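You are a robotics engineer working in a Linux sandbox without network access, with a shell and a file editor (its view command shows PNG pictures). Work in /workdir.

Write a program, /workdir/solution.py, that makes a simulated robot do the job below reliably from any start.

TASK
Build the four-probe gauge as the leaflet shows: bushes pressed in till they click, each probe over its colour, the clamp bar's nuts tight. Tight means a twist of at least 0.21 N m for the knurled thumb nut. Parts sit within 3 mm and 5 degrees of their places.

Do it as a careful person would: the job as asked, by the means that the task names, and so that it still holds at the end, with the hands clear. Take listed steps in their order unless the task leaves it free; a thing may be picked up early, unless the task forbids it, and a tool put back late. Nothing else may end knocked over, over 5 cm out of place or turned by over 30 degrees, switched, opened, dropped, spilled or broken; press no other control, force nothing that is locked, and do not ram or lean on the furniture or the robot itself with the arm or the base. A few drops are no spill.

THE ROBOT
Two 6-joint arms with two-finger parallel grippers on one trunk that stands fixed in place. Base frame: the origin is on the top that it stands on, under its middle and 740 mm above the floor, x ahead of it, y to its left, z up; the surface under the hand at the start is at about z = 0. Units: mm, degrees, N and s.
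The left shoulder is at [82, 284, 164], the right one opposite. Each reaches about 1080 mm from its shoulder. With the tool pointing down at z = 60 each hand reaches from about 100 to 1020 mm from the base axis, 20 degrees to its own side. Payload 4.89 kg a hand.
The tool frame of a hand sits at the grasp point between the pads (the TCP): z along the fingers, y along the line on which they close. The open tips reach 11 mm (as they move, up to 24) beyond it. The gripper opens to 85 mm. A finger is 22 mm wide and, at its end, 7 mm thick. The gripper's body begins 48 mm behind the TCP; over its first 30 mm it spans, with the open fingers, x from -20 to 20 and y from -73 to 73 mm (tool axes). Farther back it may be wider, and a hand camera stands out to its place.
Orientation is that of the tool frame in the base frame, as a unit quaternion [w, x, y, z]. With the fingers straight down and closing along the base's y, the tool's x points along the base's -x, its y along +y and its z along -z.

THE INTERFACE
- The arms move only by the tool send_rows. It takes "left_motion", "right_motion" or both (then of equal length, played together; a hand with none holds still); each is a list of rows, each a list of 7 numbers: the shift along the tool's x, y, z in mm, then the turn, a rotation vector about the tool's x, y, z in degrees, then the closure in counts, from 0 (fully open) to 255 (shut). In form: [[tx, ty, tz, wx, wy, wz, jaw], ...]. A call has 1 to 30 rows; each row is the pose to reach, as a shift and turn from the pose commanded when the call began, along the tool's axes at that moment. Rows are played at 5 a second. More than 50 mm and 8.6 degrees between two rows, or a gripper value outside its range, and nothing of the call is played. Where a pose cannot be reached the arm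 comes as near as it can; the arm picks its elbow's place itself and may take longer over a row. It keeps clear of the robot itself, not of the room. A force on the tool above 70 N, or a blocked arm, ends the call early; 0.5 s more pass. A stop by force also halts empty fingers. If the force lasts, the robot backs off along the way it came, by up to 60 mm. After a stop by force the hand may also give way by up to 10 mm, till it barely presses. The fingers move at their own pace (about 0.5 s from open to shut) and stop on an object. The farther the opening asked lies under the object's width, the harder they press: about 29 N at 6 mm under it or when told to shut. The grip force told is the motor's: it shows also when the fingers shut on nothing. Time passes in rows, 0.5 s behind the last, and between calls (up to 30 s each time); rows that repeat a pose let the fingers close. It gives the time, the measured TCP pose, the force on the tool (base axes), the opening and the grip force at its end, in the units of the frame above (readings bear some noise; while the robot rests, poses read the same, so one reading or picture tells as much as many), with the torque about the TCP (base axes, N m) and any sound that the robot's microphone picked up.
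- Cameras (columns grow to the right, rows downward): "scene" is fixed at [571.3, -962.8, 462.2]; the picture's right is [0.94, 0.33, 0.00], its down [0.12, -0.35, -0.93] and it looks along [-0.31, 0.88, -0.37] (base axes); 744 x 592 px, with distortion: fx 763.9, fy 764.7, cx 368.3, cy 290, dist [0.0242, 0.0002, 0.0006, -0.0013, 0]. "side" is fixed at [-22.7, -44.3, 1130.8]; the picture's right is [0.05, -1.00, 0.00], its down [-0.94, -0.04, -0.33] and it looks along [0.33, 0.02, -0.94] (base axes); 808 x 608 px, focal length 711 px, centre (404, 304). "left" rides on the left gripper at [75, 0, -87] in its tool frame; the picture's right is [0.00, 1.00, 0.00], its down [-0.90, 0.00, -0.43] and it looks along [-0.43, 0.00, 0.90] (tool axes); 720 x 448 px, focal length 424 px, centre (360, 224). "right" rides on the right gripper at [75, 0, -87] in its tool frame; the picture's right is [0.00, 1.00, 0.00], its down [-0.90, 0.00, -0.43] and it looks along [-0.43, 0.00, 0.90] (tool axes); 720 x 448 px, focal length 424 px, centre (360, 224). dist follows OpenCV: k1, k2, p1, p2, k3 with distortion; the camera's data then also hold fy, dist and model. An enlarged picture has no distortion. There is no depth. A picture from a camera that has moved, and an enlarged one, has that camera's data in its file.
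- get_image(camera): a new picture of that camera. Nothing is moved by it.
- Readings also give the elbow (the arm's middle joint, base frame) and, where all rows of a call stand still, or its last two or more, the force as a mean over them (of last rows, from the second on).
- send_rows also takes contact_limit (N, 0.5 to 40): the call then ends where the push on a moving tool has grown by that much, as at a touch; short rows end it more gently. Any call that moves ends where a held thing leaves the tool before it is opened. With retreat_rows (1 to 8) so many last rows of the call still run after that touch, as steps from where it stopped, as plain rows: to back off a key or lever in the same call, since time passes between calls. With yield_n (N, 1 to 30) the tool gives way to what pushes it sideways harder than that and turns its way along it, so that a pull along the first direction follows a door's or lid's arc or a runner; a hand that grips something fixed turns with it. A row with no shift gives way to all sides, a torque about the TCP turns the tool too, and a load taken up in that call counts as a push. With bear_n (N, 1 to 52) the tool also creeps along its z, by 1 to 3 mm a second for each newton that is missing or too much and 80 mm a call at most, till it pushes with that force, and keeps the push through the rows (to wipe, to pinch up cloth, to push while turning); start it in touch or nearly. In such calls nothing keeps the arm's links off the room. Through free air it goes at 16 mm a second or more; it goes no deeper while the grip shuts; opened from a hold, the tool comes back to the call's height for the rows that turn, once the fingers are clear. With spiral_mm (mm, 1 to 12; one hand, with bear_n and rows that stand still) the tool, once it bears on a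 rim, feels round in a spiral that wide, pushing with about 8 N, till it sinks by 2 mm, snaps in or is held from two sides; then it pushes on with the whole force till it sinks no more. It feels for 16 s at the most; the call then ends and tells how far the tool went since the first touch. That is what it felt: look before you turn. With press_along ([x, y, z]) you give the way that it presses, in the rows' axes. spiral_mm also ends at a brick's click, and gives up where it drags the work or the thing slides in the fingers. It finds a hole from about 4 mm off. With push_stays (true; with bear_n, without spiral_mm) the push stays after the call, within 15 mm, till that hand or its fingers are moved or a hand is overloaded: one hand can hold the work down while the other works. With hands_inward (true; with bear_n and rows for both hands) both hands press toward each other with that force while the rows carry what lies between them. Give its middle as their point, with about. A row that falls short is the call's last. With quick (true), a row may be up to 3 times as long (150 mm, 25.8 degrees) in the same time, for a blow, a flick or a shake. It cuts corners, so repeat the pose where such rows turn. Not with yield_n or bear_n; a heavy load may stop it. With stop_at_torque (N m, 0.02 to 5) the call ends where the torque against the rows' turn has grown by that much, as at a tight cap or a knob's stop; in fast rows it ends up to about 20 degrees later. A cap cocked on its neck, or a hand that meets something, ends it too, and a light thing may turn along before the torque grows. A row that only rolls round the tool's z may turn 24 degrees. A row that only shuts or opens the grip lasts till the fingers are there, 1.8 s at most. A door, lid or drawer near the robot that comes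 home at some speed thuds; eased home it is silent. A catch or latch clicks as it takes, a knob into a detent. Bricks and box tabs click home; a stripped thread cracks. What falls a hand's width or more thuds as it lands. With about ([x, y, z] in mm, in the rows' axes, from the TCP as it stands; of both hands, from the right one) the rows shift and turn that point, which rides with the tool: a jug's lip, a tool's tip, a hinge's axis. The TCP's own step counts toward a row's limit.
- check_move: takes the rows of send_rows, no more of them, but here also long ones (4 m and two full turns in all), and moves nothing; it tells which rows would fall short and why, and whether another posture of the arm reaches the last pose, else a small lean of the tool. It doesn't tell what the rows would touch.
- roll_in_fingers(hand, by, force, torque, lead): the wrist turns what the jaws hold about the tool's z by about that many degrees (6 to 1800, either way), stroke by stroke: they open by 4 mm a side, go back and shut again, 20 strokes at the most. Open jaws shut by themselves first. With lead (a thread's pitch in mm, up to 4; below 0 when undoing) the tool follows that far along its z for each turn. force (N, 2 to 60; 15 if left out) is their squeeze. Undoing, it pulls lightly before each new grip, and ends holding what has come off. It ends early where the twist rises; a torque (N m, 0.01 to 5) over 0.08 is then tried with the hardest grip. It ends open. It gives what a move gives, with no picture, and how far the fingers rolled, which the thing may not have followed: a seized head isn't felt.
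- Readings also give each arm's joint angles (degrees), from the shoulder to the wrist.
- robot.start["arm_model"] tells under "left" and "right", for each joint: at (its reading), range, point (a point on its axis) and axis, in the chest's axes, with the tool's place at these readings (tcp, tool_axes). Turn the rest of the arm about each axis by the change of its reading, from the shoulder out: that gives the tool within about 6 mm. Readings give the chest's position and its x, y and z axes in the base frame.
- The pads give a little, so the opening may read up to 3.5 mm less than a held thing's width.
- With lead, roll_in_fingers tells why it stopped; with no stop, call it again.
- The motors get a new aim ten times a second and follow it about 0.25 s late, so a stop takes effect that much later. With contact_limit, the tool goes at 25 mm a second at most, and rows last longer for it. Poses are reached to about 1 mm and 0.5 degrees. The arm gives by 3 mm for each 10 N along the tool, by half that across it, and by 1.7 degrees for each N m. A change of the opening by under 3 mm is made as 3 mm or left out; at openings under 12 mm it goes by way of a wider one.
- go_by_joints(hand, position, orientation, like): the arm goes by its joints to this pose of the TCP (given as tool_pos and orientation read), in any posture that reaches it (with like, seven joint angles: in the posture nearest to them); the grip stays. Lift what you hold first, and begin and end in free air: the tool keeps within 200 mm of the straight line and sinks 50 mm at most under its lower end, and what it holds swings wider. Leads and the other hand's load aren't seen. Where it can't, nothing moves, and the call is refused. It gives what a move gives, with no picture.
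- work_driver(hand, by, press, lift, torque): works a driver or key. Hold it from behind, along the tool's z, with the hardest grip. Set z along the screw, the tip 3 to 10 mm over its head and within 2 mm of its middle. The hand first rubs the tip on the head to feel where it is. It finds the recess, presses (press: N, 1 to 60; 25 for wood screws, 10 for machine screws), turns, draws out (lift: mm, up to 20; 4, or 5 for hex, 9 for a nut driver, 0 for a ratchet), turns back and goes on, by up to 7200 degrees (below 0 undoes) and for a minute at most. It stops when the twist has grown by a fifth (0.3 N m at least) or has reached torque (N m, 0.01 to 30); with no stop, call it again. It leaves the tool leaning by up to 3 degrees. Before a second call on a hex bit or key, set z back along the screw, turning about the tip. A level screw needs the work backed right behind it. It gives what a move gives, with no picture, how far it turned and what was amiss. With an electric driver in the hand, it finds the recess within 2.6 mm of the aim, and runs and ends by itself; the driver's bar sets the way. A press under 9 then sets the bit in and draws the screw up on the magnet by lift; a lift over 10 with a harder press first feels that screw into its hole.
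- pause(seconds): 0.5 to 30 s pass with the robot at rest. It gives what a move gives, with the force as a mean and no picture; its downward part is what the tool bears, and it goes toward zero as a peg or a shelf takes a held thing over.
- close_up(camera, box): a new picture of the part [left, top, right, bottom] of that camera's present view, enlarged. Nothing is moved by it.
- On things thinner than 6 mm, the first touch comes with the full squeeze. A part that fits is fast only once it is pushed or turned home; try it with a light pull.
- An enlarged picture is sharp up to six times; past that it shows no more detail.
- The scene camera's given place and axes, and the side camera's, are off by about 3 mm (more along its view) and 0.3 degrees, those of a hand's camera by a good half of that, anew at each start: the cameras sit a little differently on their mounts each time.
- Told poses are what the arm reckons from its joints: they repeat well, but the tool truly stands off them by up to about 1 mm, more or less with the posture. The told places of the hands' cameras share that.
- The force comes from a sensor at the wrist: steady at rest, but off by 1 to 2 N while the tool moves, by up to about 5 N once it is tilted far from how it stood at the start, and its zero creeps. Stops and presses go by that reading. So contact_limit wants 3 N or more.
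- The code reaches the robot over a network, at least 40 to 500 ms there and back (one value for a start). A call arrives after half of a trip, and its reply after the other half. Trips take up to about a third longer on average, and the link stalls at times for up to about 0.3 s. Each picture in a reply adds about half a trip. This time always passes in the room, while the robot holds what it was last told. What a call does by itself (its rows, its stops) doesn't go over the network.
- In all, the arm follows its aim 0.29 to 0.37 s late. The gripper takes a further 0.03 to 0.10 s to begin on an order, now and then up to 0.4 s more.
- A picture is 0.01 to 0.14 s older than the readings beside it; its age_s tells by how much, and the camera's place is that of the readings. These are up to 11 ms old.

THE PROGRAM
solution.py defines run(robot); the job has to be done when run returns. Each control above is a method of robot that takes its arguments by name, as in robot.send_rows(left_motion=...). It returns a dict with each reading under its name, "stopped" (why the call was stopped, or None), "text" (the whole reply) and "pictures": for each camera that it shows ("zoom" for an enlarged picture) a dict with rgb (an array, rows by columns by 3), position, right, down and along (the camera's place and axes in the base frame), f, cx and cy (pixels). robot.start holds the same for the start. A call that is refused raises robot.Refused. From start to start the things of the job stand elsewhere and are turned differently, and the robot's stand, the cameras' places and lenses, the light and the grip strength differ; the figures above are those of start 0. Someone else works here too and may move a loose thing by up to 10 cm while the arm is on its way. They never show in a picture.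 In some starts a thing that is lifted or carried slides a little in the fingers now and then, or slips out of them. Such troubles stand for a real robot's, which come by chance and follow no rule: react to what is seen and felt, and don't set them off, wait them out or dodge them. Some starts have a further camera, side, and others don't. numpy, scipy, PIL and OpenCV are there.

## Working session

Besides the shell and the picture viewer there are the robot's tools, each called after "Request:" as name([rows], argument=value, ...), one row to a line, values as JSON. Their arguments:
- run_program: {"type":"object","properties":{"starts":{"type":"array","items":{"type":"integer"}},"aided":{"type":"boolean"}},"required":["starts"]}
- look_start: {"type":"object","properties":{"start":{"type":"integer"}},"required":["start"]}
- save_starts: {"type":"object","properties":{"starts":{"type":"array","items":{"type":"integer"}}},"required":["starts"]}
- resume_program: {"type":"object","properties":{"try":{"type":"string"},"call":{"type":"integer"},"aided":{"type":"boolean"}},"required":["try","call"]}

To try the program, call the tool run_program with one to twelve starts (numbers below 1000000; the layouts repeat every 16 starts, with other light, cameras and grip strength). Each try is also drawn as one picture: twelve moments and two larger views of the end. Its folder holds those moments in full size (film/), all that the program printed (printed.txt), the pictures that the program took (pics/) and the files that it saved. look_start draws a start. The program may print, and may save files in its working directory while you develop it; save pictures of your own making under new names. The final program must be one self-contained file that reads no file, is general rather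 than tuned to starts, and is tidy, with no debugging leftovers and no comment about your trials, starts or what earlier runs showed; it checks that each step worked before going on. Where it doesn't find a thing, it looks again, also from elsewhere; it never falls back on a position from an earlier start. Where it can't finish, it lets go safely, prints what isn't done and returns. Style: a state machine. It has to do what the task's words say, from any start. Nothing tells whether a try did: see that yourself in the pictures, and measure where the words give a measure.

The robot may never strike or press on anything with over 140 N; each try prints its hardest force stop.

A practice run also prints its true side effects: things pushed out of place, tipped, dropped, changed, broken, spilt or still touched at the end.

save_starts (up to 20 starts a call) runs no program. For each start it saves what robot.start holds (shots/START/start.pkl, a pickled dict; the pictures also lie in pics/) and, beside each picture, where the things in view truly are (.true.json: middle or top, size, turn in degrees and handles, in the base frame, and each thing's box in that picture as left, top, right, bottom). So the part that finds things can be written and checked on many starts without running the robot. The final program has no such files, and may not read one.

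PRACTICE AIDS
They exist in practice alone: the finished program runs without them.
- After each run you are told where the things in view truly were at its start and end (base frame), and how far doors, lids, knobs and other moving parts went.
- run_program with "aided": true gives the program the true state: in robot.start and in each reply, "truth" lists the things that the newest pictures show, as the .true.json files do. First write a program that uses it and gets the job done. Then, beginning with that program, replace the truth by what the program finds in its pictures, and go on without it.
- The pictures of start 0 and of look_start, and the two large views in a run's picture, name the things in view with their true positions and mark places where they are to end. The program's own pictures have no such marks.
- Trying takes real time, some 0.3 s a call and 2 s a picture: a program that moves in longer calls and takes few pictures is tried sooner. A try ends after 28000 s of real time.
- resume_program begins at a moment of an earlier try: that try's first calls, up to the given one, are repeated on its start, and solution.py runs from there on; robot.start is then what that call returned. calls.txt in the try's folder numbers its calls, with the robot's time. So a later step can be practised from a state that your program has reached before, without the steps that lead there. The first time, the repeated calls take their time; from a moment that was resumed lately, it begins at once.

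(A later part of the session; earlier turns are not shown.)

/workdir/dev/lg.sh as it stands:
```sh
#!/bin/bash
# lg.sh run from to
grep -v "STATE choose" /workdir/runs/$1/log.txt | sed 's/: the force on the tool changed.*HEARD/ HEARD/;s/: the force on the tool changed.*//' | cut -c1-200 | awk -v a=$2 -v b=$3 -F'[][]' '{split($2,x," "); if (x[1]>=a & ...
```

Request:
resume_program(try="runs/022_start41", call=488, aided=true)

```text
start 41: the program ran to its end; ended at 1732 s after 81 calls; force stops 0; side effects: none; picture: runs/023_start41/film.png
truly, at the start (base frame, mm): gauge frame middle [276.0, -29.0, 67.0], turned -18.0 degrees; red gauge probe middle [224.0, 183.0, 12.0], turned -80.0 degrees; yellow gauge probe middle [363.0, 251.0, 48.0], turned -90.0 degrees; green gauge probe middle [418.0, 109.0, 11.0], turned 150.0 degrees; blue gauge probe middle [363.0, 203.0, 45.0], turned -90.0 degrees; red clamp bar middle [353.0, -351.0, 37.0], turned -88.0 degrees; brass guide bush middle [320.0, 207.0, 21.0], turned -171.0 degrees; brass guide bush middle [312.0, 95.0, 21.0], turned -2.0 degrees; brass guide bush middle [241.0, 146.0, 21.0], turned -170.0 degrees; brass guide bush middle [248.0, 105.0, 21.0], turned -78.0 degrees; knurled thumb nut middle [285.0, -271.0, 16.0], turned -21.0 degrees; knurled thumb nut middle [301.0, -439.0, 16.0], turned -144.0 degrees; leaflet middle [564.0, -89.0, 133.0], turned -88.0 degrees; bush board middle [318.0, 179.0, 17.0], turned -90.0 degrees
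truly, at the end (base frame, mm): gauge frame middle [276.0, -30.0, 67.0], turned -17.0 degrees; red gauge probe middle [219.0, -11.0, 68.0], turned -4.0 degrees; yellow gauge probe middle [257.0, -24.0, 59.0], turned -132.0 degrees; green gauge probe middle [295.0, -35.0, 65.0], turned 123.0 degrees; blue gauge probe middle [333.0, -48.0, 62.0], turned -99.0 degrees; red clamp bar middle [276.0, -30.0, 129.0], turned -17.0 degrees; brass guide bush middle [333.0, -48.0, 69.0], turned -170.0 degrees; brass guide bush middle [295.0, -36.0, 69.0], turned -25.0 degrees; brass guide bush middle [257.0, -24.0, 69.0], turned 170.0 degrees; brass guide bush middle [218.0, -12.0, 69.0], turned -83.0 degrees; knurled thumb nut middle [373.0, -60.0, 127.0], turned -44.0 degrees; knurled thumb nut middle [178.0, 1.0, 127.0], turned 144.0 degrees; white wiping cloth middle [254.0, -773.0, 18.0], its own corners [[295.0, -857.0, 1.0], [218.0, -820.0, 1.0], [207.0, -773.0, 1.0], [290.0, -643.0, 1.0]], 30% lying open; clamp bar board middle [308.0, -353.0, 10.0], turned -88.0 degrees; orange wiping cloth middle [15.0, -746.0, 15.0], its own corners [[-29.0, -867.0, 10.0], [9.0, -789.0, 1.0], [80.0, -643.0, 1.0], [110.0, -765.0, 1.0]], 32% lying open
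the gauge is built
calls 81, setbacks 1, real 2264s
```

```bash
cd /workdir; dev/lg.sh 023_start41 480 680 | grep "STATE\|grasp\|part 0\|load\|rolled" | cut -c1-190
```

```text
[ 488  1451s] STATE examine nut at -102 mm
[ 494  1470s]       part 0.77 nut [ 311.8 -369.2   14.1] tilt 178 (err [-0.1 -0.1  0. ] true tilt 180)
[ 494  1470s]       part 0.73 nut [ 311.8 -369.1   13.9] tilt 178 (err [-0.1 -0.1 -0.1] true tilt 180)
[ 494  1470s] STATE pick nut at -102 mm
[ 494  1478s]       grasp 8.5s right cost 11.3 direct False w 28.0 open 41.0 tilt 30 lean 148 camside False at [ 8.   0.  20.5] tcp [ 311.88 -372.51   35.8 ]
[ 501  1510s] STATE lay_out nut at -102 mm
[ 508  1541s] STATE examine nut at -102 mm
[ 514  1559s]       part 0.79 nut [ 300.5 -155.2    5.9] tilt 179 (err [ -72.5  -94.2 -119.1] true tilt 0)
[ 514  1559s]       part 0.80 nut [ 300.5 -155.2    5.9] tilt 179 (err [ -72.5  -94.2 -119.1] true tilt 0)
[ 514  1559s] STATE pick nut at -102 mm
[ 514  1575s]       grasp 16.4s right cost 11.6 direct False w 28.0 open 41.0 tilt 40 lean 141 camside False at [ 8.  -0.  20.5] tcp [ 305.   -160.56   26.75]
[ 522  1620s] STATE lay_out nut at -102 mm
[ 529  1664s] STATE examine nut at -102 mm
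[ 535  1690s]       part 0.43 nut [ 152.3 -123.6    8.6] tilt 176 (err [ 3.2  0.3 -3.5] true tilt 90)
[ 535  1692s]       part 0.54 nut [ 152.5 -123.7    9.9] tilt 2 (err [ 3.5  0.3 -6.1] true tilt 90)
[ 535  1692s]       part 0.68 nut [ 150.7 -124.4   14.2] tilt 90 (err [-0.3 -0.4  0.3] true tilt 90)
[ 535  1692s] STATE pick nut at -102 mm
[ 535  1692s]       grasp 0.6s right cost 3.5 direct True w 28.0 open 41.0 tilt 61 lean 30 camside True at [-5.   0.  17.5] tcp [ 163.33 -127.39   27.04]
[ 542  1729s] STATE insert nut at -102 mm
[ 546  1749s]       load [-5.22  0.02 17.73] axis [-0.51  0.   -0.86] lean 31.0 [0.72, 0.31] nut [178.4   2.5 172.4] tilt 0 (err [ 0.4 -0.5  0.4] true tilt 1)
[ 549  1758s]       load [-5.23  0.03 17.74] axis [-0.51  0.   -0.86] lean 30.9 [0.72, 0.32] nut [180.3   1.1 153.3] tilt 0 (err [ 0.3 -0.9  0.3] true tilt 1)
[ 559  1813s] STATE confirm nut at -102 mm
[ 561  1818s] STATE tighten nut at -102 mm
[ 565  1992s]        rolled 1110.0 7
[ 566  2156s]        rolled 900.0 6
[ 567  2254s]        rolled 226.0 4
[ 568  2257s] STATE finish None
```

```bash
cd /workdir && ls && wc -l src/*.py && cat build.sh && ls runs
```

```text
build.sh
dev
pics
runs
shots
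solution.py
src
src_old
start0
v
   199 src/a_geometry.py
   168 src/b_arm.py
   156 src/c_models.py
   498 src/d_vision.py
   202 src/e_motion.py
   279 src/f_plan.py
   549 src/g_job.py
  2051 total
#!/bin/bash
# build.sh final | dev ["extra python"]
cd /workdir
python3 - "$@" <<'P'
import glob,sys
s='\n\n\n'.join(open(f).read().strip('\n') for f in sorted(glob.glob('src/*.py')))+'\n'
if sys.argv[1]=='dev': s+=open('dev/devwrap.py').read()+'\n'+'\n'.join(sys.argv[2:])+'\n'
compile(s,'solution.py','exec'); open('solution.py','w').write(s); print(len(s.splitlines()),'lines')
P
002_start0
003_start13
004_start9
005_start13
006_start12
007_start12
008_start0
008_start1
008_start2
008_start3
009_start10
009_start11
009_start12
009_start13
009_start14
009_start15
009_start4
009_start5
009_start6
009_start7
009_start8
009_start9
011_start0
011_start1
011_start2
011_start4
012_start2
013_start0
013_start2
013_start3
013_start4
014_start2
015_start1
015_start5
015_start6
015_start7
016_start10
016_start11
016_start8
016_start9
017_start11
018_start11
019_start11
020_start0
020_start12
020_start13
020_start14
020_start15
020_start2
020_start3
020_start4
021_start4
022_start0
022_start33
022_start39
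022_start4
022_start40
022_start41
022_start42
022_start47
023_start41
```

```bash
cd /workdir && cat src/g_job.py
```

```text
# --------------------------------------------------------------------------------------------
# The job
# --------------------------------------------------------------------------------------------

PRESS_FORCES, NUT_TORQUE = (34.0, 40.0), 0.30
MOST_SETBACKS, MOST_SETBACKS_PER_SLOT = 30, 9
# Where a part is tried when it lands on the rim: slacks along and across the camera's line of sight.
SEARCH_PATTERN = np.array([(0, 0), (1, 0), (-1, 0), (0, 1), (0, -1), (2, 0), (-2, 0), (3, 0), (-3, 0)])


class Bench:
    """What is known to be where."""

    def __init__(self):
        self.fixtures, self.loose, self.slots = {}, [], []

    @property
    def frame(self):
        return self.fixtures[FRAME]

    def seated(self, slot):
        return Thing(slot.shape, lifted(self.frame.pose @ slot.seat, -slot.sunk))

    def fitted(self, but=None):
        return [self.seated(slot) for slot in self.slots if slot.filled and slot is not but]

    def fixed_solids(self, but=None):
        solids = solids_of(thing for thing in self.fixtures.values() if thing is not but)
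        leaflet = self.fixtures.get(LEAFLET)
        if not leaflet:
            solids.append(block(0, 400, -1500, 1500, -200, 0).moved(shift(390, 0, 0) @ turn(Y, -62)))
        elif leaflet is not but:
            solids.append(block(-232, 232, 0, 312, -120, 9).moved(leaflet.pose @ LEAFLET_FACE))
        return solids + solids_of(self.fitted(but))

    def solids(self, but=None):
        """Everything on the table but one thing, or but the part in one slot."""
        return self.fixed_solids(but) + solids_of(thing for thing in self.loose if thing is not but)

    def refit(self, thing, views, doubt=ON_TABLE, reaches=(4, 2, 1.2), least=0.4):
        """Corrects the pose of a fixture if it still lies about there; tells whether it does."""
        trial = thing.on_table()
        if fit(trial, views, self.solids(thing), doubt, reaches, 0.3) < least:
            return False
        thing.pose = trial.pose
        return True

    def locate(self, shape, views):
        """Finds a fixture where it was, or else anywhere on the table; tells whether it did."""
        old = self.fixtures.get(shape)
        if old and self.refit(old, views):
            return True
        new = find_fixture(shape, views, solids_of(thing for thing in self.fixtures.values() if thing is not old))
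        if new:
            if old and shape is FRAME and new.pose[:3, 0] @ old.pose[:3, 0] < 0:
                new.pose = new.pose @ turn(Z, 180)
            self.fixtures[shape] = new
        return bool(new)


class State(enum.Enum):
    WITHDRAW = enum.auto()
    SURVEY = enum.auto()
    CALIBRATE = enum.auto()
    LIST_PARTS = enum.auto()
    CHOOSE = enum.auto()
    EXAMINE = enum.auto()
    PICK = enum.auto()
    LAY_OUT = enum.auto()
    INSERT = enum.auto()
    CONFIRM = enum.auto()
    PRESS = enum.auto()
    INSPECT = enum.auto()
    TIGHTEN = enum.auto()
    RECOVER = enum.auto()
    FINISH = enum.auto()


class Job:
    """Each state is a method that does its step, checks it and gives the next state."""

    def __init__(self, robot):
        self.body, self.bench = Body(robot), Bench()
        self.planner = Planner(self.body, self.bench)
        self.views, self.calibrated, self.inspected = [], False, False
        self.slot = self.part = self.grip = None
        self.setbacks = self.vain_surveys = self.lay_outs = 0

    def run(self, state=State.WITHDRAW):
        while state:
            try:
                state = getattr(self, state.name.lower())()
            except (Trouble, ValueError, IndexError, cv2.error) as trouble:
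                print(f"{state.name.lower()}: {trouble}")
                self.setbacks += 1
                if self.slot:
                    self.slot.setbacks += 1
                if state is State.FINISH:
                    return
                spent = self.setbacks > MOST_SETBACKS or self.slot and self.slot.setbacks > MOST_SETBACKS_PER_SLOT
                state = State.FINISH if spent else State.RECOVER

    # ----- helpers

    def open_slots(self, shape=None):
        """The empty slots of the step that is due; with a shape, those for that part."""
        due = next(slot for slot in self.bench.slots if not slot.done).shape.kind
        return [slot for slot in self.bench.slots
                if not slot.filled and slot.shape.kind == due and shape in (None, slot.shape)]

    def holder(self):
        return next((arm for arm in self.body.arms if arm.load), None)

    def holds(self, arm):
        return -4.0 < arm.opening - self.grip.width < 3.0 and arm.squeeze > 6

    def check_grip(self, arm):
        if not self.holds(arm):
            name, arm.load = arm.load.shape.name, None
            raise Trouble(f"the {name} is not in the fingers")

    def look_round(self, points, solids, count, height=None, distance=0.0, arms=None):
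        """Pictures of some points from different sides."""
        for arm in arms or self.body.nearest_first(points.mean(0)):
            poses = self.planner.viewpoints(arm, points, solids, count, distance)
            if len(poses) == count:
                views = []
                for pose in poses:
                    self.body.travel(arm, pose, self.bench.solids())
                    views.append(self.body.look(arm, points.mean(0), height))
                return views
        raise Trouble("no hand can get a view of the place")

    def follow_frame(self, views):
        """Corrects the frame's pose, if the pictures show enough of it."""
        bench = self.bench
        shown = sum(len(spots) for view in views for _, spots, _ in contours(view, bench.frame, bench.solids(bench.frame)))
        if shown > 30 and not bench.refit(bench.frame, views, (2, 2, 0.3, 0, 0, 1), least=0.3):
            raise Trouble("the frame is not where it was")

    def measure_load(self, arm):
        """Finds how the held part sits in the fingers: about as it was taken, unless it has slid."""
        body, solids = self.body, self.bench.solids()
        taken, shape = self.grip.load.moved(arm.pose), arm.load.shape
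        if shape is BAR:
            views, doubt = [body.look(arm, at_load=True)], np.array([0.3, 1, 0.7, 2, 0.3, 0.5])
            slides = [shift(0, y, z) for y in (0, -5, 5) for z in (0, -5)]
        else:
            tip = taken.at + shape.tip * taken.axis
            windows = [((taken.at + tip) / 2, shape.top - shape.tip + 40)]
            windows += [(taken.at, 42), (tip, 42)] * (shape.kind == "probe")
            views = [body.look(arm, target, height, True) for target, height in windows]
            doubt = np.array([0.6, 0.3, 0.6, 0.4, 2, 0])
            slides = [shift(x, 0, z) for x, z in ((0, 0), (4, 0), (-4, 0), (0, 4), (0, -4), (0, -8))]
            slides += [turn(Y, tilt) for tilt in (-24, -16, -8, 8, 16, 24)]
        seen = Thing(shape, taken.pose)
        agreement = fit(seen, views, solids, doubt, (2.5, 1.2, 0.8), 0.01)
        if shape is NUT:
            flipped = Thing(shape, taken.pose @ turn(Y, 180))
            if fit(flipped, views, solids, doubt, (2.5, 1.2, 0.8), 0.01) > max(agreement + 0.02, 0.55):
                self.grip.load = arm.load = flipped.moved(inverse(arm.pose))
                return
        if agreement < 0.5 or np.any(np.greater(gap_between(taken.pose, seen.pose), (1.5, 4))):
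            for slide in slides:
                slid = Thing(shape, taken.pose @ slide)
                score = fit(slid, views, solids, 3 * doubt, (3, 1.5, 0.8), 0.01)
                score -= 0.012 * np.linalg.norm(slid.at - taken.at)
                if score > max(agreement, 0.35):
                    agreement, seen = score, slid
                    self.grip.load = slid.moved(inverse(arm.pose))
        arm.load = (seen if agreement > 0.3 else taken).moved(inverse(arm.pose))

    def on_stud(self, arm):
        """Whether the stud holds the nut in the fingers from two sides."""
        start, held = lifted(arm.commanded, 0.7), True
        for sign in (1, -1):
            self.body.glide(arm, [start])
            held = held and self.body.creep(arm, shift(*3.6 * sign * self.bench.frame.pose[:3, 0]) @ start, 0.3, 4)
        self.body.glide(arm, [start])
        return held

    def let_go(self, arm):
        self.body.set_jaw(arm, self.grip.width + RELEASE)
        arm.load = None
        self.body.glide(arm, [lifted(arm.commanded, 20)], 8)
        self.body.rise(arm)

    def put_down(self, arm):
        """Lays the held part on the free table and gives it."""
        body, bench = self.body, self.bench
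        rest = self.planner.lay_out(arm, arm.load, self.grip.width, bench.solids(), 0.7 * self.slot.setbacks)
        if rest is None:
            raise Trouble(f"there is no free place for the {arm.load.shape.name}")
        body.travel(arm, lifted(rest, 20), bench.solids())
        self.check_grip(arm)
        body.creep(arm, rest, 1.5, 5)
        bench.loose.append(arm.load.moved(arm.pose))
        self.let_go(arm)
        return bench.loose[-1]

    def free_hands(self):
        """Lifts the hands out of the work; only a part that is held as planned comes along."""
        for arm in self.body.arms:
            if arm.load and not self.holds(arm):
                arm.load = None
            top = raised(arm.commanded, arm.opening, arm.load)
            if top[2, 3] > arm.commanded[2, 3] + 2:
                if not arm.load and arm.jaw < arm.opening - 3:
                    self.body.set_jaw(arm, arm.opening + 5)
                if self.body.creep(arm, top, 5, 25) and arm.load:
                    self.let_go(arm)

    def depth_in(self, slot, views):
        """How far below its seat the pictures show a slot's part; None if it is not in the slot."""
        seat, solids, results = self.bench.frame.pose @ slot.seat, self.bench.solids(slot), []
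        for depth in np.arange(slot.travel, -1, -3.75):
            thing = Thing(slot.shape, lifted(seat, -depth))
            agreement = fit(thing, views, solids, (1, 1, 3, 2, 2, 0), (3, 1.5, 1), 0.3)
            *aside, depth = seat[:3, 3] - thing.at
            if (agreement > 0.4 and np.abs(aside).max() < 2.2 and -2.4 < depth < slot.travel + 3.5
                    and angle_between(thing.axis, Z) < 8):
                results.append((agreement, depth))
        return max(results)[1] if results else None

    def look_into(self, slot):
        """Looks at a slot, if need be from more sides, and gives the depth of its part or None."""
        bench, views = self.bench, []
        arms = sorted(self.body.arms, key=lambda arm: -gap_between(arm.pose, self.body.parking(arm))[0])
        for count in (1, 2):
            views += self.look_round(bench.seated(slot).skin[::3], bench.solids(slot), count,
                                     None if slot.shape is BAR else 150, arms=arms)
            self.follow_frame(views)
            depth = self.depth_in(slot, views)
            if depth is not None:
                return depth
        return None

    # ----- states

    def withdraw(self):
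        """The hands start under the shelf, so they first come straight back."""
        for arm in self.body.arms:
            x, y, z = arm.pose[:3, 3]
            self.body.glide(arm, line_between(arm.commanded, shift(min(x, 350), y, min(z, 300)) @ FINGERS_DOWN, 20))
        return State.SURVEY

    def survey(self):
        """Pictures the whole table and finds the large things on it."""
        body, bench = self.body, self.bench
        self.views = []
        for arm in sorted(body.arms, key=lambda arm: gap_between(arm.pose, body.parking(arm))[0], reverse=True):
            lanes = (330, 170, 20) if arm.side > 0 else (-430, -270, -110)
            poses = [shift(365, y, 250) @ FINGERS_DOWN for y in lanes]
            poses += [shift(280, y, 240) @ FINGERS_DOWN @ turn(Y, 17) for y in lanes[::-1]]
            for pose in poses:
                if self.vain_surveys:
                    aside = shift(*body.chance.uniform(-60, 60, 2), 0) @ pose @ turn(Z, body.chance.uniform(-90, 90))
                    pose = aside if body.leeway(arm, aside[None], FULL_OPENING, bench.solids())[0] > 3 else pose
                body.travel(arm, raised(pose, FULL_OPENING), bench.solids())
                self.views.append(body.look(arm))
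            if arm.white is None:
                arm.white = table_white(self.views[-len(poses):])
        self.vain_surveys += 1
        bench.loose = []
        for shape in (FRAME, BUSH_BOARD, BAR_BOARD, LEAFLET):
            bench.locate(shape, self.views)
            if shape not in bench.fixtures and (shape is FRAME or self.vain_surveys < 3):
                raise Trouble(f"the {shape.name} is not in the pictures")
        return State.LIST_PARTS if self.calibrated else State.CALIBRATE

    def calibrate(self):
        """Looks at the frame from all round: that tells how the cameras sit, and the probes' colours."""
        bench = self.bench
        for arm in self.body.arms[::-1]:
            views = []
            for side in (-15, 15):
                under_beam = carry(bench.frame.pose, [(x, side, 30) for x in HOLES])
                views += self.look_round(under_beam, bench.solids(), 2, distance=290, arms=[arm])
            self.views += views
            mount, frame = arm.mount, bench.frame.on_table()
            if fit(frame, views, bench.solids(bench.frame), ON_TABLE, (6, 3, 1.5, 1), 0.3, (2, 2, 2.5, 0.2, 0.2, 0.2)) < 0.45:
                arm.mount = mount
                raise Trouble("the frame does not fit the pictures")
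            bench.frame.pose = frame.pose
        colours = read_patches(bench.frame, self.views, bench.solids())
        if not colours:
            raise Trouble("the colours on the frame cannot be read")
        bench.slots, self.calibrated = slots_for(colours), True
        for thing in bench.fixtures.values():
            bench.refit(thing, self.views)
        return State.LIST_PARTS

    def list_parts(self):
        """Finds the parts that are still to be fitted."""
        bench = self.bench
        wanted = [slot.shape for slot in bench.slots if not slot.filled]
        if BAR in wanted:
            wanted.remove(BAR)
            bench.loose = list(filter(None, [find_bar(self.views, bench.solids())]))
        bench.loose += find_parts(wanted, self.views, bench.solids())
        self.views = []
        for slot, part in itertools.product(bench.slots, list(bench.loose)):
            if (part.shape is slot.shape and not slot.filled and part.axis[2] > 0.98
                    and np.linalg.norm(part.at - bench.seated(slot).at) < 4):
                slot.filled = True
                bench.loose.remove(part)
        return State.CHOOSE

    def choose(self):
        """Decides what comes next, in the leaflet's order."""
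        bench = self.bench
        self.slot = next((slot for slot in bench.slots if slot.filled and not slot.done), None)
        if self.slot:
            return State.CONFIRM
        if all(slot.done for slot in bench.slots):
            return State.FINISH
        slots = self.open_slots()
        if slots[0].shape is BAR and not self.inspected:
            return State.INSPECT
        parts = [part for part in bench.loose if any(part.shape is slot.shape for slot in slots)]
        self.slot = slots[0]
        if not parts:
            tried = [slot for slot in slots if slot.tried]
            if not tried:
                raise Trouble(f"no {slots[0].shape.name} is in the pictures")
            self.slot = min(tried, key=lambda slot: slot.setbacks)
            return State.CONFIRM
        self.vain_surveys, unrest = 0, sum(slot.setbacks for slot in slots)
        self.part = max(parts, key=lambda part: clearance(bench.solids(part), part.at[None] + 8 * Z)
                        + 0.3 * part.at[2] + 15 * unrest * self.body.chance.random())
        self.slot = self.open_slots(self.part.shape)[0]
        return State.EXAMINE

    def examine(self):
        """Measures the chosen part and all that is near it from close by."""
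        bench, part = self.bench, self.part
        if part.shape is BAR:
            found = find_bar(self.look_round(part.skin[::9], bench.solids(part), 3), bench.solids(part), part.pose)
            if not found:
                raise Trouble("the clamp bar is not where it was")
            part.pose = found.pose
            return State.PICK
        head = part.solids[0].skin()
        views = self.look_round(head, bench.solids(part), 3, 130)
        for thing in bench.fixtures.values():
            if clearance(thing.solids, head, enough=60) < 50:
                bench.refit(thing, views, (1, 1, 0.1, 0, 0, 0.3), (2, 1.2))
        near = [other for other in bench.loose if other is not part and other.shape is not BAR
                and np.linalg.norm(other.at - part.at) < 65]
        for thing in [part] + near + [part] * bool(near):
            reach = 40 if thing is part else 12
            found = find_parts([thing.shape], views, bench.solids(thing), thing.at[:2] + [[-reach], [reach]], [thing])
            if found:
                thing.pose = found[0].pose
            elif thing is part:
                raise Trouble(f"the {part.shape.name} is not where it was")
        return State.PICK

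    def pick(self):
        body, bench, part = self.body, self.bench, self.part
        self.grip = grip = self.planner.grasp(part, self.open_slots(part.shape), 0.7 * self.slot.setbacks)
        if not grip:
            raise Trouble(f"the fingers find no room at the {part.shape.name}")
        arm = grip.arm
        body.travel(arm, grip.hover, bench.solids(), grip.opening)
        view = body.look(arm, part.at, None if part.shape is BAR else 100)
        seen = Thing(part.shape, part.pose)
        if (fit(seen, [view], bench.solids(part), (0.7, 0.7, 0.7, 1, 1, 0), (4, 2, 1), 0.01) < 0.3
                or np.linalg.norm(seen.at - part.at) > 3):
            raise Trouble(f"the {part.shape.name} is not where it was")
        goal = shift(*(seen.at - part.at) * (1, 1, 0)) @ grip.pose
        back = shift(*unit(grip.hover[:3, 3] - grip.pose[:3, 3]) * 24) @ goal
        body.glide(arm, [back], 10)
        if body.creep(arm, goal, 1.5, 6):
            if gap_between(arm.pose, goal)[0] > 3:
                raise Trouble(f"the fingers met something beside the {part.shape.name}")
            body.glide(arm, [lifted(arm.commanded, 1.0)])
        body.set_jaw(arm, grip.narrowest - 8)
        grip.width = np.clip(arm.opening, grip.narrowest, grip.width)
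        arm.load = self.planner.as_held(seen, arm.pose)
        grip.load = arm.load = arm.load.moved(shift(*(grip.load.at - arm.load.at) * Y))
        self.check_grip(arm)
        bench.loose.remove(part)
        if body.creep(arm, lifted(arm.commanded, 40), 4, 25):
            raise Trouble(f"the {part.shape.name} does not come up freely")
        self.check_grip(arm)
        return State.INSERT if grip.direct else State.LAY_OUT

    def lay_out(self):
        """Puts the held part down where it can be taken in a better way."""
        self.part = self.put_down(self.holder())
        self.lay_outs += 1
        if self.lay_outs > 2:
            raise Trouble(f"the {self.part.shape.name} has been laid out again and again")
        return State.EXAMINE

    def insert(self):
        """Brings the held part over its slot, measures both and lowers it in."""
        body, bench, arm = self.body, self.bench, self.holder()
        slots, plan = self.open_slots(arm.load.shape), None

        def tool_at(height, aside=(0, 0)):
            pose = lifted(bench.frame.pose @ plan.seat @ inverse(arm.load.pose), height)
            across = unit(pose[:3, 1] * (1, 1, 0))
            return shift(*aside[0] * np.cross(across, Z) + aside[1] * across) @ pose

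        for _ in range(4):
            plan = self.planner.placement(arm, arm.load, self.grip.width, slots, bench.solids())
            if not plan:
                self.grip.direct = False
                return State.LAY_OUT
            self.slot, slots = plan.slot, [plan.slot]
            above = raised(tool_at(plan.slot.stroke + 14), arm.opening, arm.load)
            if np.all(np.less(gap_between(arm.commanded, above), (6, 5))) and self.views:
                break
            body.travel(arm, above, bench.solids())
            self.check_grip(arm)
            self.views = [body.look(arm, bench.seated(plan.slot).at)]
            self.follow_frame(self.views)
            self.measure_load(arm)
        else:
            raise Trouble(f"the {arm.load.shape.name} does not sit still in the fingers")
        views, self.views, stroke = self.views, [], plan.slot.stroke
        entered, plan.slot.tried = min(7.0, stroke / 2, stroke - plan.drop - 2.5), True
        # Where a probe binds it is let go to slide in by itself, since a push would prise its bush loose.
        push = 4 if plan.slot.shape.kind == "probe" else 10
        body.heard()
        for aside in SEARCH_PATTERN * plan.slot.slack:
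            body.glide(arm, [tool_at(stroke + 10)], 15)
            self.check_grip(arm)
            self.follow_frame(views + [body.look(arm, bench.seated(plan.slot).at)])
            self.measure_load(arm)
            if np.any(np.greater(gap_between(arm.commanded, tool_at(stroke + 10)), (12, 8))):
                raise Trouble(f"the {arm.load.shape.name} has slid in the fingers")
            body.glide(arm, [tool_at(stroke + 4, aside)], 5, 2)
            touched = body.creep(arm, tool_at(max(stroke - 12, plan.drop - 2), aside), 1.0, 7)
            if not touched and stroke - 12 > plan.drop:
                body.creep(arm, tool_at(plan.drop - 0.5, aside), 1.5, push)
            plan.slot.jammed |= body.heard("pop")
            if (stroke - (arm.pose[2, 3] - tool_at(0)[2, 3]) > entered
                    and (arm.load.shape is not NUT or self.on_stud(arm))):
                break
            body.glide(arm, [lifted(arm.commanded, 6)], 5)
        else:
            self.grip.direct = arm.load.shape is BAR
            raise Trouble(f"the {plan.slot.name} does not go in")
        self.let_go(arm)
        plan.slot.jammed |= body.heard("pop")
        plan.slot.filled, self.lay_outs = True, 0
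        return State.CONFIRM

    def confirm(self):
        """Looks whether the part that was let go sits in its slot."""
        slot = self.slot
        depth = self.look_into(slot)
        slot.filled = depth is not None
        if not slot.filled:
            slot.sunk = 0.0
            raise Trouble(f"the {slot.name} is not in its place")
        slot.sunk = np.clip(depth, 0, slot.sunk)
        if slot.shape is NUT:
            return State.TIGHTEN
        if slot.shape is BUSH or slot.jammed and slot.shape is not BAR:
            return State.PRESS
        slot.done = True
        return State.CHOOSE

    def press(self):
        """Presses a bush home with the shut fingers; if its probe has prised it loose, through that."""
        body, bench, slot = self.body, self.bench, self.slot
        top = carry(bench.frame.pose @ slot.seat, (slot.shape.top - slot.travel) * Z)
        arm, home = self.planner.upright(top, 0, bench.solids(slot))
        body.travel(arm, lifted(home, 7), bench.solids(), 0)
        body.heard()
        for force in PRESS_FORCES:
            body.creep(arm, lifted(home, -18), 1.0, force)
            body.glide(arm, [lifted(home, 7)], 5)
            if body.heard("snap", "click"):
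                break
        else:
            body.creep(arm, lifted(home, -4), 0.5, 4)
            if arm.pose[2, 3] > home[2, 3] + 0.7:
                raise Trouble(f"the {slot.name} did not click")
        slot.sunk, slot.done, slot.jammed = slot.travel, True, False
        body.rise(arm)
        return State.CHOOSE

    def inspect(self):
        """Looks the probes over once more before the bar covers them."""
        bench, self.inspected = self.bench, True
        slots = [slot for slot in bench.slots if slot.shape.kind == "probe"]
        views = self.look_round(np.array([bench.seated(slot).at + 10 * Z for slot in slots]), bench.solids(), 2, 200)
        self.follow_frame(views)
        for slot in slots:
            slot.done = self.depth_in(slot, views) is not None
        return State.CHOOSE

    def tighten(self):
        """Runs a nut down its stud till the twist is reached; one that has jammed is eased first."""
        body, bench, slot, opening = self.body, self.bench, self.slot, 40
        arm, pose = self.planner.upright(bench.seated(slot).at - 3.2 * Z, opening, bench.solids(slot), 60)
        body.travel(arm, lifted(pose, 20), bench.solids(), opening)
        if body.creep(arm, pose, 2.0, 6):
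            raise Trouble(f"the fingers met something beside the {slot.name}")
        depth, tight = slot.sunk, False
        if slot.jammed:
            depth += body.roll(arm, -360, 2 * NUT_TORQUE, THREAD_PITCH)[0]
            body.set_jaw(arm, opening)
        for _ in range(6):
            turns = (slot.travel + 2.5 - depth) / THREAD_PITCH
            if tight or turns < 0.2 or arm.opening < 10:
                break
            advance, tight = body.roll(arm, min(360 * turns, 1800), NUT_TORQUE, THREAD_PITCH)
            depth += advance
            slot.sunk = np.clip(depth, 0, slot.travel)
        body.rise(arm)
        if not tight:
            raise Trouble(f"the {slot.name} did not come tight")
        slot.jammed = depth < slot.travel - 1 and (self.look_into(slot) or 0) < slot.travel - 1
        if slot.jammed:
            raise Trouble(f"the {slot.name} has jammed above the bar")
        slot.sunk, slot.done = slot.travel, True
        return State.CHOOSE

    def recover(self):
        """After a setback the job goes on from a fresh look: at the frame alone if a part is held."""
        self.free_hands()
        bench, arm = self.bench, self.holder()
        if not arm:
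            return State.SURVEY
        self.views = []
        views = self.look_round(bench.frame.skin[::29], bench.solids(bench.frame), 2, distance=270, arms=[arm])
        if not bench.locate(FRAME, views):
            raise Trouble("the frame is not in the pictures")
        return State.INSERT if self.grip.direct else State.LAY_OUT

    def finish(self):
        """Tells what is not done, puts down what is held and takes the hands away."""
        undone = [slot.name for slot in self.bench.slots if not slot.done] if self.bench.slots else ["everything"]
        print("not done: " + ", ".join(undone) if undone else "the gauge is built")
        self.free_hands()
        if self.holder():
            self.put_down(self.holder())
        for arm in sorted(self.body.arms, key=lambda arm: arm.pose[2, 3]):
            self.body.park(arm, self.bench.solids())


def run(robot):
    Job(robot).run()
```

```bash
cd /workdir && cat src/a_geometry.py src/b_arm.py
```

```text
"""Builds the four-probe gauge: four bushes, four probes, the clamp bar and its two nuts.

Everything is found in the pictures of the hand cameras by fitting models of the things to them.
Grasps and paths are checked against those models. The job itself is the state machine `Job`.
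Lengths are in mm, angles in degrees, forces in N; a pose is a 4 x 4 matrix in the base frame.
"""
import enum
import functools
import itertools
from types import SimpleNamespace

import cv2
import numpy as np
from scipy.spatial.transform import Rotation

X, Y, Z = np.eye(3)


class Trouble(Exception):
    """A step did not work out; the state machine decides how to go on."""


# --------------------------------------------------------------------------------------------
# Poses and solids
# --------------------------------------------------------------------------------------------

def unit(v):
    v = np.asarray(v, float)
    return v / np.maximum(np.linalg.norm(v, axis=-1, keepdims=True), 1e-9)


def angle_between(a, b):
    return np.degrees(np.arccos(np.clip(np.sum(unit(a) * unit(b), -1), -1, 1)))


def heading(azimuth, tilt=90.0):
    """The unit vector that leans from the vertical by tilt, toward the azimuth."""
    a, t = np.radians(azimuth), np.radians(tilt)
    return np.array([np.sin(t) * np.cos(a), np.sin(t) * np.sin(a), np.cos(t)])


def shift(x, y, z):
    pose = np.eye(4)
    pose[:3, 3] = x, y, z
    return pose


def turn(axis, degrees=1.0):
    pose = np.eye(4)
    pose[:3, :3] = Rotation.from_rotvec(np.asarray(axis, float) * degrees, degrees=True).as_matrix()
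    return pose


def standing(x, y, yaw, z=0.0):
    return shift(x, y, z) @ turn(Z, yaw)


def pointing(origin, axis, side=None):
    """The pose at origin whose z lies along axis and whose y lies as near to side as it can."""
    z = unit(axis)
    if side is None:
        side = Y if abs(z[1]) < 0.9 else X
    x = unit(np.cross(side, z))
    pose = shift(*origin)
    pose[:3, :3] = np.column_stack([x, np.cross(z, x), z])
    return pose


def inverse(pose):
    return np.linalg.inv(pose)


def carry(pose, points):
    """Points given in the frame of a pose (or of each of many), in the frame outside it."""
    points = np.asarray(points, float)
    if points.ndim == 1:
        return pose[..., :3, :3] @ points + pose[..., :3, 3]
    return points @ np.swapaxes(pose[..., :3, :3], -1, -2) + pose[..., None, :3, 3]


def step_between(a, b):
    """Shift and rotation vector that lead from pose a to pose b, along the axes of a."""
    step = inverse(a) @ b
    return step[:3, 3], Rotation.from_matrix(step[:3, :3]).as_rotvec(degrees=True)


def gap_between(a, b):
    """How far two poses are apart, in mm and in degrees."""
    return tuple(np.linalg.norm(step) for step in step_between(a, b))


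def pose_between(a, b, share):
    along, about = step_between(a, b)
    return a @ shift(*along * share) @ turn(about, share)


def line_between(a, b, mm, degrees=4.0):
    """Evenly spaced poses after a, up to b."""
    count = int(np.ceil(max(*np.divide(gap_between(a, b), (mm, degrees)), 1)))
    return np.array([pose_between(a, b, k / count) for k in range(1, count + 1)])


def lifted(poses, heights):
    """Poses moved straight up."""
    return poses + np.multiply.outer(heights, shift(0, 0, 1) - np.eye(4))


def circle(x, y, radius, z, count=32):
    a = np.linspace(0, 2 * np.pi, count + 1)
    return np.column_stack([x + radius * np.cos(a), y + radius * np.sin(a), z + 0 * a])


class Solid:
    """A box, or a cylinder round its z, given by the pose of its middle and its half sizes."""

    def __init__(self, pose, half, is_round=False, colour=None):
        self.pose, self.half, self.is_round, self.colour = pose, np.asarray(half, float), is_round, colour

    def moved(self, pose):
        return Solid(pose @ self.pose, self.half, self.is_round, self.colour)

    def local(self, points):
        return (points - self.pose[:3, 3]) @ self.pose[:3, :3]

    def skin(self):
        """Points that span the solid."""
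        x, y, z = (np.linspace(-half, half, int(half / 3.5) + 2) for half in self.half)
        if self.is_round:
            return carry(self.pose, np.vstack([circle(0, 0, self.half[0], level, 12)[1:] for level in z]))
        return carry(self.pose, list(itertools.product(x, y, z)))

    def distance(self, points):
        """Signed distance of points from the surface."""
        p = self.local(points)
        if self.is_round:
            parts = [np.hypot(p[..., 0], p[..., 1]) - self.half[0], np.abs(p[..., 2]) - self.half[2]]
        else:
            parts = [np.abs(p[..., k]) - self.half[k] for k in range(3)]
        outside = np.sqrt(sum(np.maximum(part, 0) ** 2 for part in parts))
        return outside + np.minimum(np.maximum.reduce(parts), 0)

    def entry(self, origin, points, grow=0.0):
        """Where rays from origin enter the solid, as a share of the way to points; else inf."""
        o, half = self.local(origin), self.half + grow
        d = self.local(points) - o
        d = np.where(np.abs(d) < 1e-9, 1e-9, d)
        first, last = np.zeros(d.shape[:-1]), np.full(d.shape[:-1], np.inf)
        for k in (2,) if self.is_round else (0, 1, 2):
            a, b = (-half[k] - o[k]) / d[..., k], (half[k] - o[k]) / d[..., k]
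            first, last = np.maximum(first, np.minimum(a, b)), np.minimum(last, np.maximum(a, b))
        if self.is_round:
            a = d[..., 0] ** 2 + d[..., 1] ** 2
            b = d[..., 0] * o[0] + d[..., 1] * o[1]
            root = np.sqrt(np.maximum(b * b - a * (o[0] ** 2 + o[1] ** 2 - half[0] ** 2), 0))
            first, last = np.maximum(first, (-b - root) / a), np.minimum(last, (-b + root) / a)
        return np.where(first < last, first, np.inf)


def block(x0, x1, y0, y1, z0, z1, colour=None):
    return Solid(shift((x0 + x1) / 2, (y0 + y1) / 2, (z0 + z1) / 2),
                 (abs(x1 - x0) / 2, abs(y1 - y0) / 2, abs(z1 - z0) / 2), False, colour)


def post(x, y, radius, z0, z1, colour=None):
    return Solid(shift(x, y, (z0 + z1) / 2), (radius, radius, abs(z1 - z0) / 2), True, colour)


def rod(a, b, radius):
    a, b = np.asarray(a, float), np.asarray(b, float)
    return Solid(pointing((a + b) / 2, b - a), (radius, radius, np.linalg.norm(b - a) / 2), True)


def clearance(solids, points, radii=0.0, enough=40.0):
    """Least gap between the solids and spheres (the last axis but one), up to enough."""
    flat = points.reshape(-1, 3)
    middle = (flat.min(0) + flat.max(0)) / 2
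    reach = np.linalg.norm(flat.max(0) - middle) + np.max(radii) + enough
    gap = np.full(points.shape[:-2], float(enough))
    for solid in solids:
        if solid.distance(middle) < reach:
            gap = np.minimum(gap, (solid.distance(points) - radii).min(-1))
    return gap


def hidden(solids, eye, points, grow=0.0):
    """Which of the points lie behind one of the solids, seen from the eye."""
    result = np.zeros(points.shape[:-1], bool)
    if result.size:
        ways = points.reshape(-1, 3) - eye
        middle = unit(unit(ways).mean(0))
        spread = np.radians(angle_between(ways, middle).max())
        for solid in solids:
            way, size = solid.pose[:3, 3] - eye, np.linalg.norm(solid.half) + 2 * abs(grow)
            far = np.linalg.norm(way)
            if far <= size or np.arccos(np.clip(way @ middle / far, -1, 1)) < spread + np.arcsin(size / far):
                result |= solid.entry(eye, points, grow) < 1
    return result


# --------------------------------------------------------------------------------------------
# The robot's body
# --------------------------------------------------------------------------------------------

UPPER_ARM, FOREARM, WRIST_SIDE, WRIST_LINK, WRIST_TO_TCP = 425.0, 392.0, 134.0, 100.0, 242.0
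FULL_OPENING = 85.0
PAD_HALF_WIDTH, PAD_LENGTH = 11.0, 37.5
FINGERS_DOWN = turn(Y, 180)

TABLE = block(-600, 1200, -1500, 1500, -200, 0)
TRUNK = [post(0, 0, 52, 0, 80, "black"), block(-120, 74, -29, 29, 70, 107, "black"),
         rod((-5, 0, 105), (-160, 0, 900), 22)]
WALL_AND_SHELF = [block(645, 900, -1500, 1500, 0, 1500), block(385, 900, -1500, 1500, 650, 1500),
                  block(0, 330, -1500, 1500, 0, 100).moved(shift(385, 0, 660) @ turn(Y, 28))]


def tip_reach(opening):
    """How far the finger tips stand out beyond the TCP."""
    return np.sqrt(57.15 ** 2 - (opening / 2 - 5.1) ** 2) - 32.95


def finger_points(opening):
    """Points on the skin of both fingers, in the tool frame."""
    profile = ((0, 7.5), (3, 8.7), (6, 10.6), (9, 13), (15, 13), (22, 13), (29, 13), (36, 14))
    return np.array([(x, side * (opening / 2 + out), tip_reach(opening) - height)
                     for side in (-1, 1) for height, thickness in profile for out in (0, thickness)
                     for x in np.linspace(-PAD_HALF_WIDTH, PAD_HALF_WIDTH, 5)])


def hand_spheres(opening, fingers=False):
    """Middles and radii of spheres that cover the hand, or that behind its fingers, in the tool frame."""
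    g, top = opening / 2, tip_reach(opening) - PAD_LENGTH
    links = [(g + 6, top - 14, 15), (g + 18, top - 15, 15), (g / 2 + 34, top / 2 - 42, 20),
             (g / 2 + 12, top / 2 - 42, 20), (52, -72, 22), (20, -72, 24)]
    balls = [(0, side * y, z, r) for side in (-1, 1) for y, z, r in links]
    balls += [(0, 0, z, 41) for z in (-110, -135, -160, -185)]
    balls += [(84, 0, -97, 24), (58, 0, -112, 16), (-44, 0, -108, 20), (-44, 0, -90, 20)]
    balls = np.array(balls + [(0, side * (g + 5), 10, 30) for side in (-1, 1) if fingers], float)
    return balls[:, :3], balls[:, 3]


def hand_cover(opening, load=None):
    """Spheres and points for the whole hand, with the fingers open or shut, and for what it holds."""
    middles, radii = hand_spheres(opening)
    points = np.vstack([finger_points(opening), finger_points(10)] + ([load.skin] if load else []))
    return np.vstack([middles, points]), np.r_[radii, np.zeros(len(points))]


def hand_blinds(opening):
    """Solids for the parts of the hand that stand in its own camera's view."""
    g, tip = opening / 2, tip_reach(opening)
    blinds = [block(-38, 38, -45, 45, -200, -72)]
    for s in (-1, 1):
        blinds += [block(-11, 11, s * g, s * (g + 7.5), tip - 39, tip),
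                   block(-8, 8, s * (g + 6), s * (g + 14), tip - 39, tip - 2),
                   block(-20, 20, s * (g - 6), s * (g + 34), -75, tip - 38)]
    return blinds


class Arm:
    """Kinematics and the known state of one arm."""

    # Each link runs between two joints of the skeleton and is covered by so many spheres.
    LINKS = ((0, 1, 66, 3), (1, 2, 62, 4), (3, 4, 54, 9), (5, 6, 60, 4), (7, 8, 44, 10),
             (9, 10, 42, 5), (11, 12, 42, 4), (13, 14, 42, 4))
    RADII = np.concatenate([[radius] * count for _, _, radius, count in LINKS]).astype(float)
    ROOT, FORE, WRIST = slice(0, 16), slice(20, 28), slice(30, None)

    def __init__(self, name, start):
        model = start["arm_model"][name]
        self.name, self.side = name, 1.0 if name == "left" else -1.0
        self.shoulder = np.add(model["point"][0], start["chest position"])
        self.limits = np.array(model["range"], float)[[0, 1, 3, 4, 5, 6]] + [6, -6]
        self.limits[1, 0], self.limits[4] = -50, (22, 158)
        self.read(start)
        self.commanded, self.jaw, self.load = self.pose, FULL_OPENING, None
        picture = start["pictures"][name]
        camera = shift(*picture["position"])
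        camera[:3, :3] = Rotation.from_matrix(
            np.column_stack([picture[key] for key in ("right", "down", "along")])).as_matrix()
        self.mount = inverse(self.pose) @ camera
        self.focal, self.picture_size = picture["f"], np.array(picture["rgb"].shape[1::-1])
        self.white = None

    def read(self, reply):
        w, x, y, z = reply[self.name + "_orientation"]
        self.pose = shift(*reply[self.name + "_tool_pos"])
        self.pose[:3, :3] = Rotation.from_quat([x, y, z, w]).as_matrix()
        self.angles = np.array(reply[self.name + "_joint angles"], float)[[0, 1, 3, 4, 5, 6]]
        self.opening = reply[self.name + "_finger_gap"]
        self.squeeze = reply[self.name + "_finger_force"]

    def solve(self, poses):
        """Joint angles for tool poses; NaN where the arm cannot take the pose."""
        s, z = self.side, poses[..., :3, 2]
        wrist = poses[..., :3, 3] - WRIST_TO_TCP * z - self.shoulder
        with np.errstate(invalid="ignore"):
            swing = np.arctan2(wrist[..., 1], wrist[..., 0]) + s * np.arcsin(
                WRIST_SIDE / np.hypot(wrist[..., 0], wrist[..., 1]))
            ahead = np.stack([np.cos(swing), np.sin(swing), 0 * swing], -1)
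            across = np.cross(Z, ahead)
            link = unit(np.cross(z, across))
            end = wrist - WRIST_LINK * link
            out, up = np.sum(end * ahead, -1), end[..., 2]
            far = np.hypot(out, up)
            elbow = np.pi - np.arccos((UPPER_ARM ** 2 + FOREARM ** 2 - far ** 2) / (2 * UPPER_ARM * FOREARM))
            lift = np.arctan2(out, up) - np.arccos(
                (UPPER_ARM ** 2 + far ** 2 - FOREARM ** 2) / (2 * UPPER_ARM * far))
            bend = lift + elbow + np.arctan2(link[..., 2], np.sum(link * ahead, -1))
            twist = np.arccos(-s * np.sum(z * across, -1))
            roll = s * np.arctan2(-np.sum(poses[..., :3, 1] * link, -1), -np.sum(poses[..., :3, 0] * link, -1))
            angles = np.degrees(np.stack([-s * swing, lift, elbow, bend, twist, roll], -1))
            angles[..., 3] = (angles[..., 3] + 80) % 360 - 80
            within = np.all((angles > self.limits[:, 0]) & (angles < self.limits[:, 1]), -1)
        return np.where(within[..., None], angles, np.nan)

    def skeleton(self, angles):
        """The tool's pose and the ends of the links for joint angles."""
        s, (swing, lift, elbow, bend, twist, roll) = self.side, np.moveaxis(np.radians(angles)[..., None], -2, 0)
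        ahead = np.cos(swing) * X - s * np.sin(swing) * Y
        across = np.cross(Z, ahead)
        inward = -s * across
        knee = self.shoulder + UPPER_ARM * (np.sin(lift) * ahead + np.cos(lift) * Z)
        end = knee + FOREARM * (np.sin(lift + elbow) * ahead + np.cos(lift + elbow) * Z)
        link = np.cos(bend - lift - elbow) * ahead + np.sin(bend - lift - elbow) * Z
        wrist = end + WRIST_SIDE * inward + WRIST_LINK * link
        z = np.cos(twist) * inward + np.sin(twist) * np.cross(across, link)
        x = -np.cos(roll) * link + np.sin(s * roll) * np.cross(z, link)
        pose = np.zeros(x.shape[:-1] + (4, 4))
        pose[..., :3, :] = np.stack([x, np.cross(z, x), z, wrist + WRIST_TO_TCP * z], -1)
        pose[..., 3, 3] = 1
        root = self.shoulder + 0 * x
        joints = [root - 120 * Z, root + 10 * Z, root + 150 * inward, root + 138 * inward, knee + 138 * inward,
                  knee + 150 * inward, knee + 10 * inward, knee + 7 * inward, end + 7 * inward,
                  end - 15 * inward, end + WRIST_SIDE * inward, wrist - 122 * link, wrist,
                  wrist - 20 * z, wrist + 80 * z]
        return pose, joints

    def spheres(self, angles):
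        """The tool's pose and the middles of the spheres that cover the links."""
        pose, joints = self.skeleton(angles)
        middles = [joints[a] + share * (joints[b] - joints[a])
                   for a, b, _, count in self.LINKS for share in np.linspace(0, 1, count)]
        return pose, np.stack(middles, -2)

    def solids(self, angles, grow=0.0):
        """The links and the hand at these joint angles, made thicker by grow."""
        pose, joints = self.skeleton(angles)
        solids = []
        for a, b, radius, _ in self.LINKS:
            beyond = (0.9 * radius + grow) * unit(joints[b] - joints[a])
            solids.append(rod(joints[a] - beyond, joints[b] + beyond, radius + grow))
        hand = [block(-22, 22, -75, 75, -100, 24), block(-58, 104, -40, 40, -200, -78)]
        return solids + [solid.moved(pose) for solid in hand]

    def room(self, angles, solids):
        """Least gap between the links and the solids, or between the hand and the arm itself."""
        pose, middles = self.spheres(angles)
        gap = clearance(solids, middles[..., 8:, :], self.RADII[8:])
        hand, hand_radii = hand_spheres(FULL_OPENING / 2, True)
        hand = carry(pose, hand)
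        for near, near_radii, far in ((hand, hand_radii, self.ROOT), (hand, hand_radii, self.FORE),
                                      (middles[..., self.WRIST, :], self.RADII[self.WRIST], self.ROOT)):
            apart = np.linalg.norm(near[..., :, None, :] - middles[..., None, far, :], axis=-1)
            gap = np.minimum(gap, (apart - near_radii[:, None] - self.RADII[far]).min((-1, -2)))
        return gap
```

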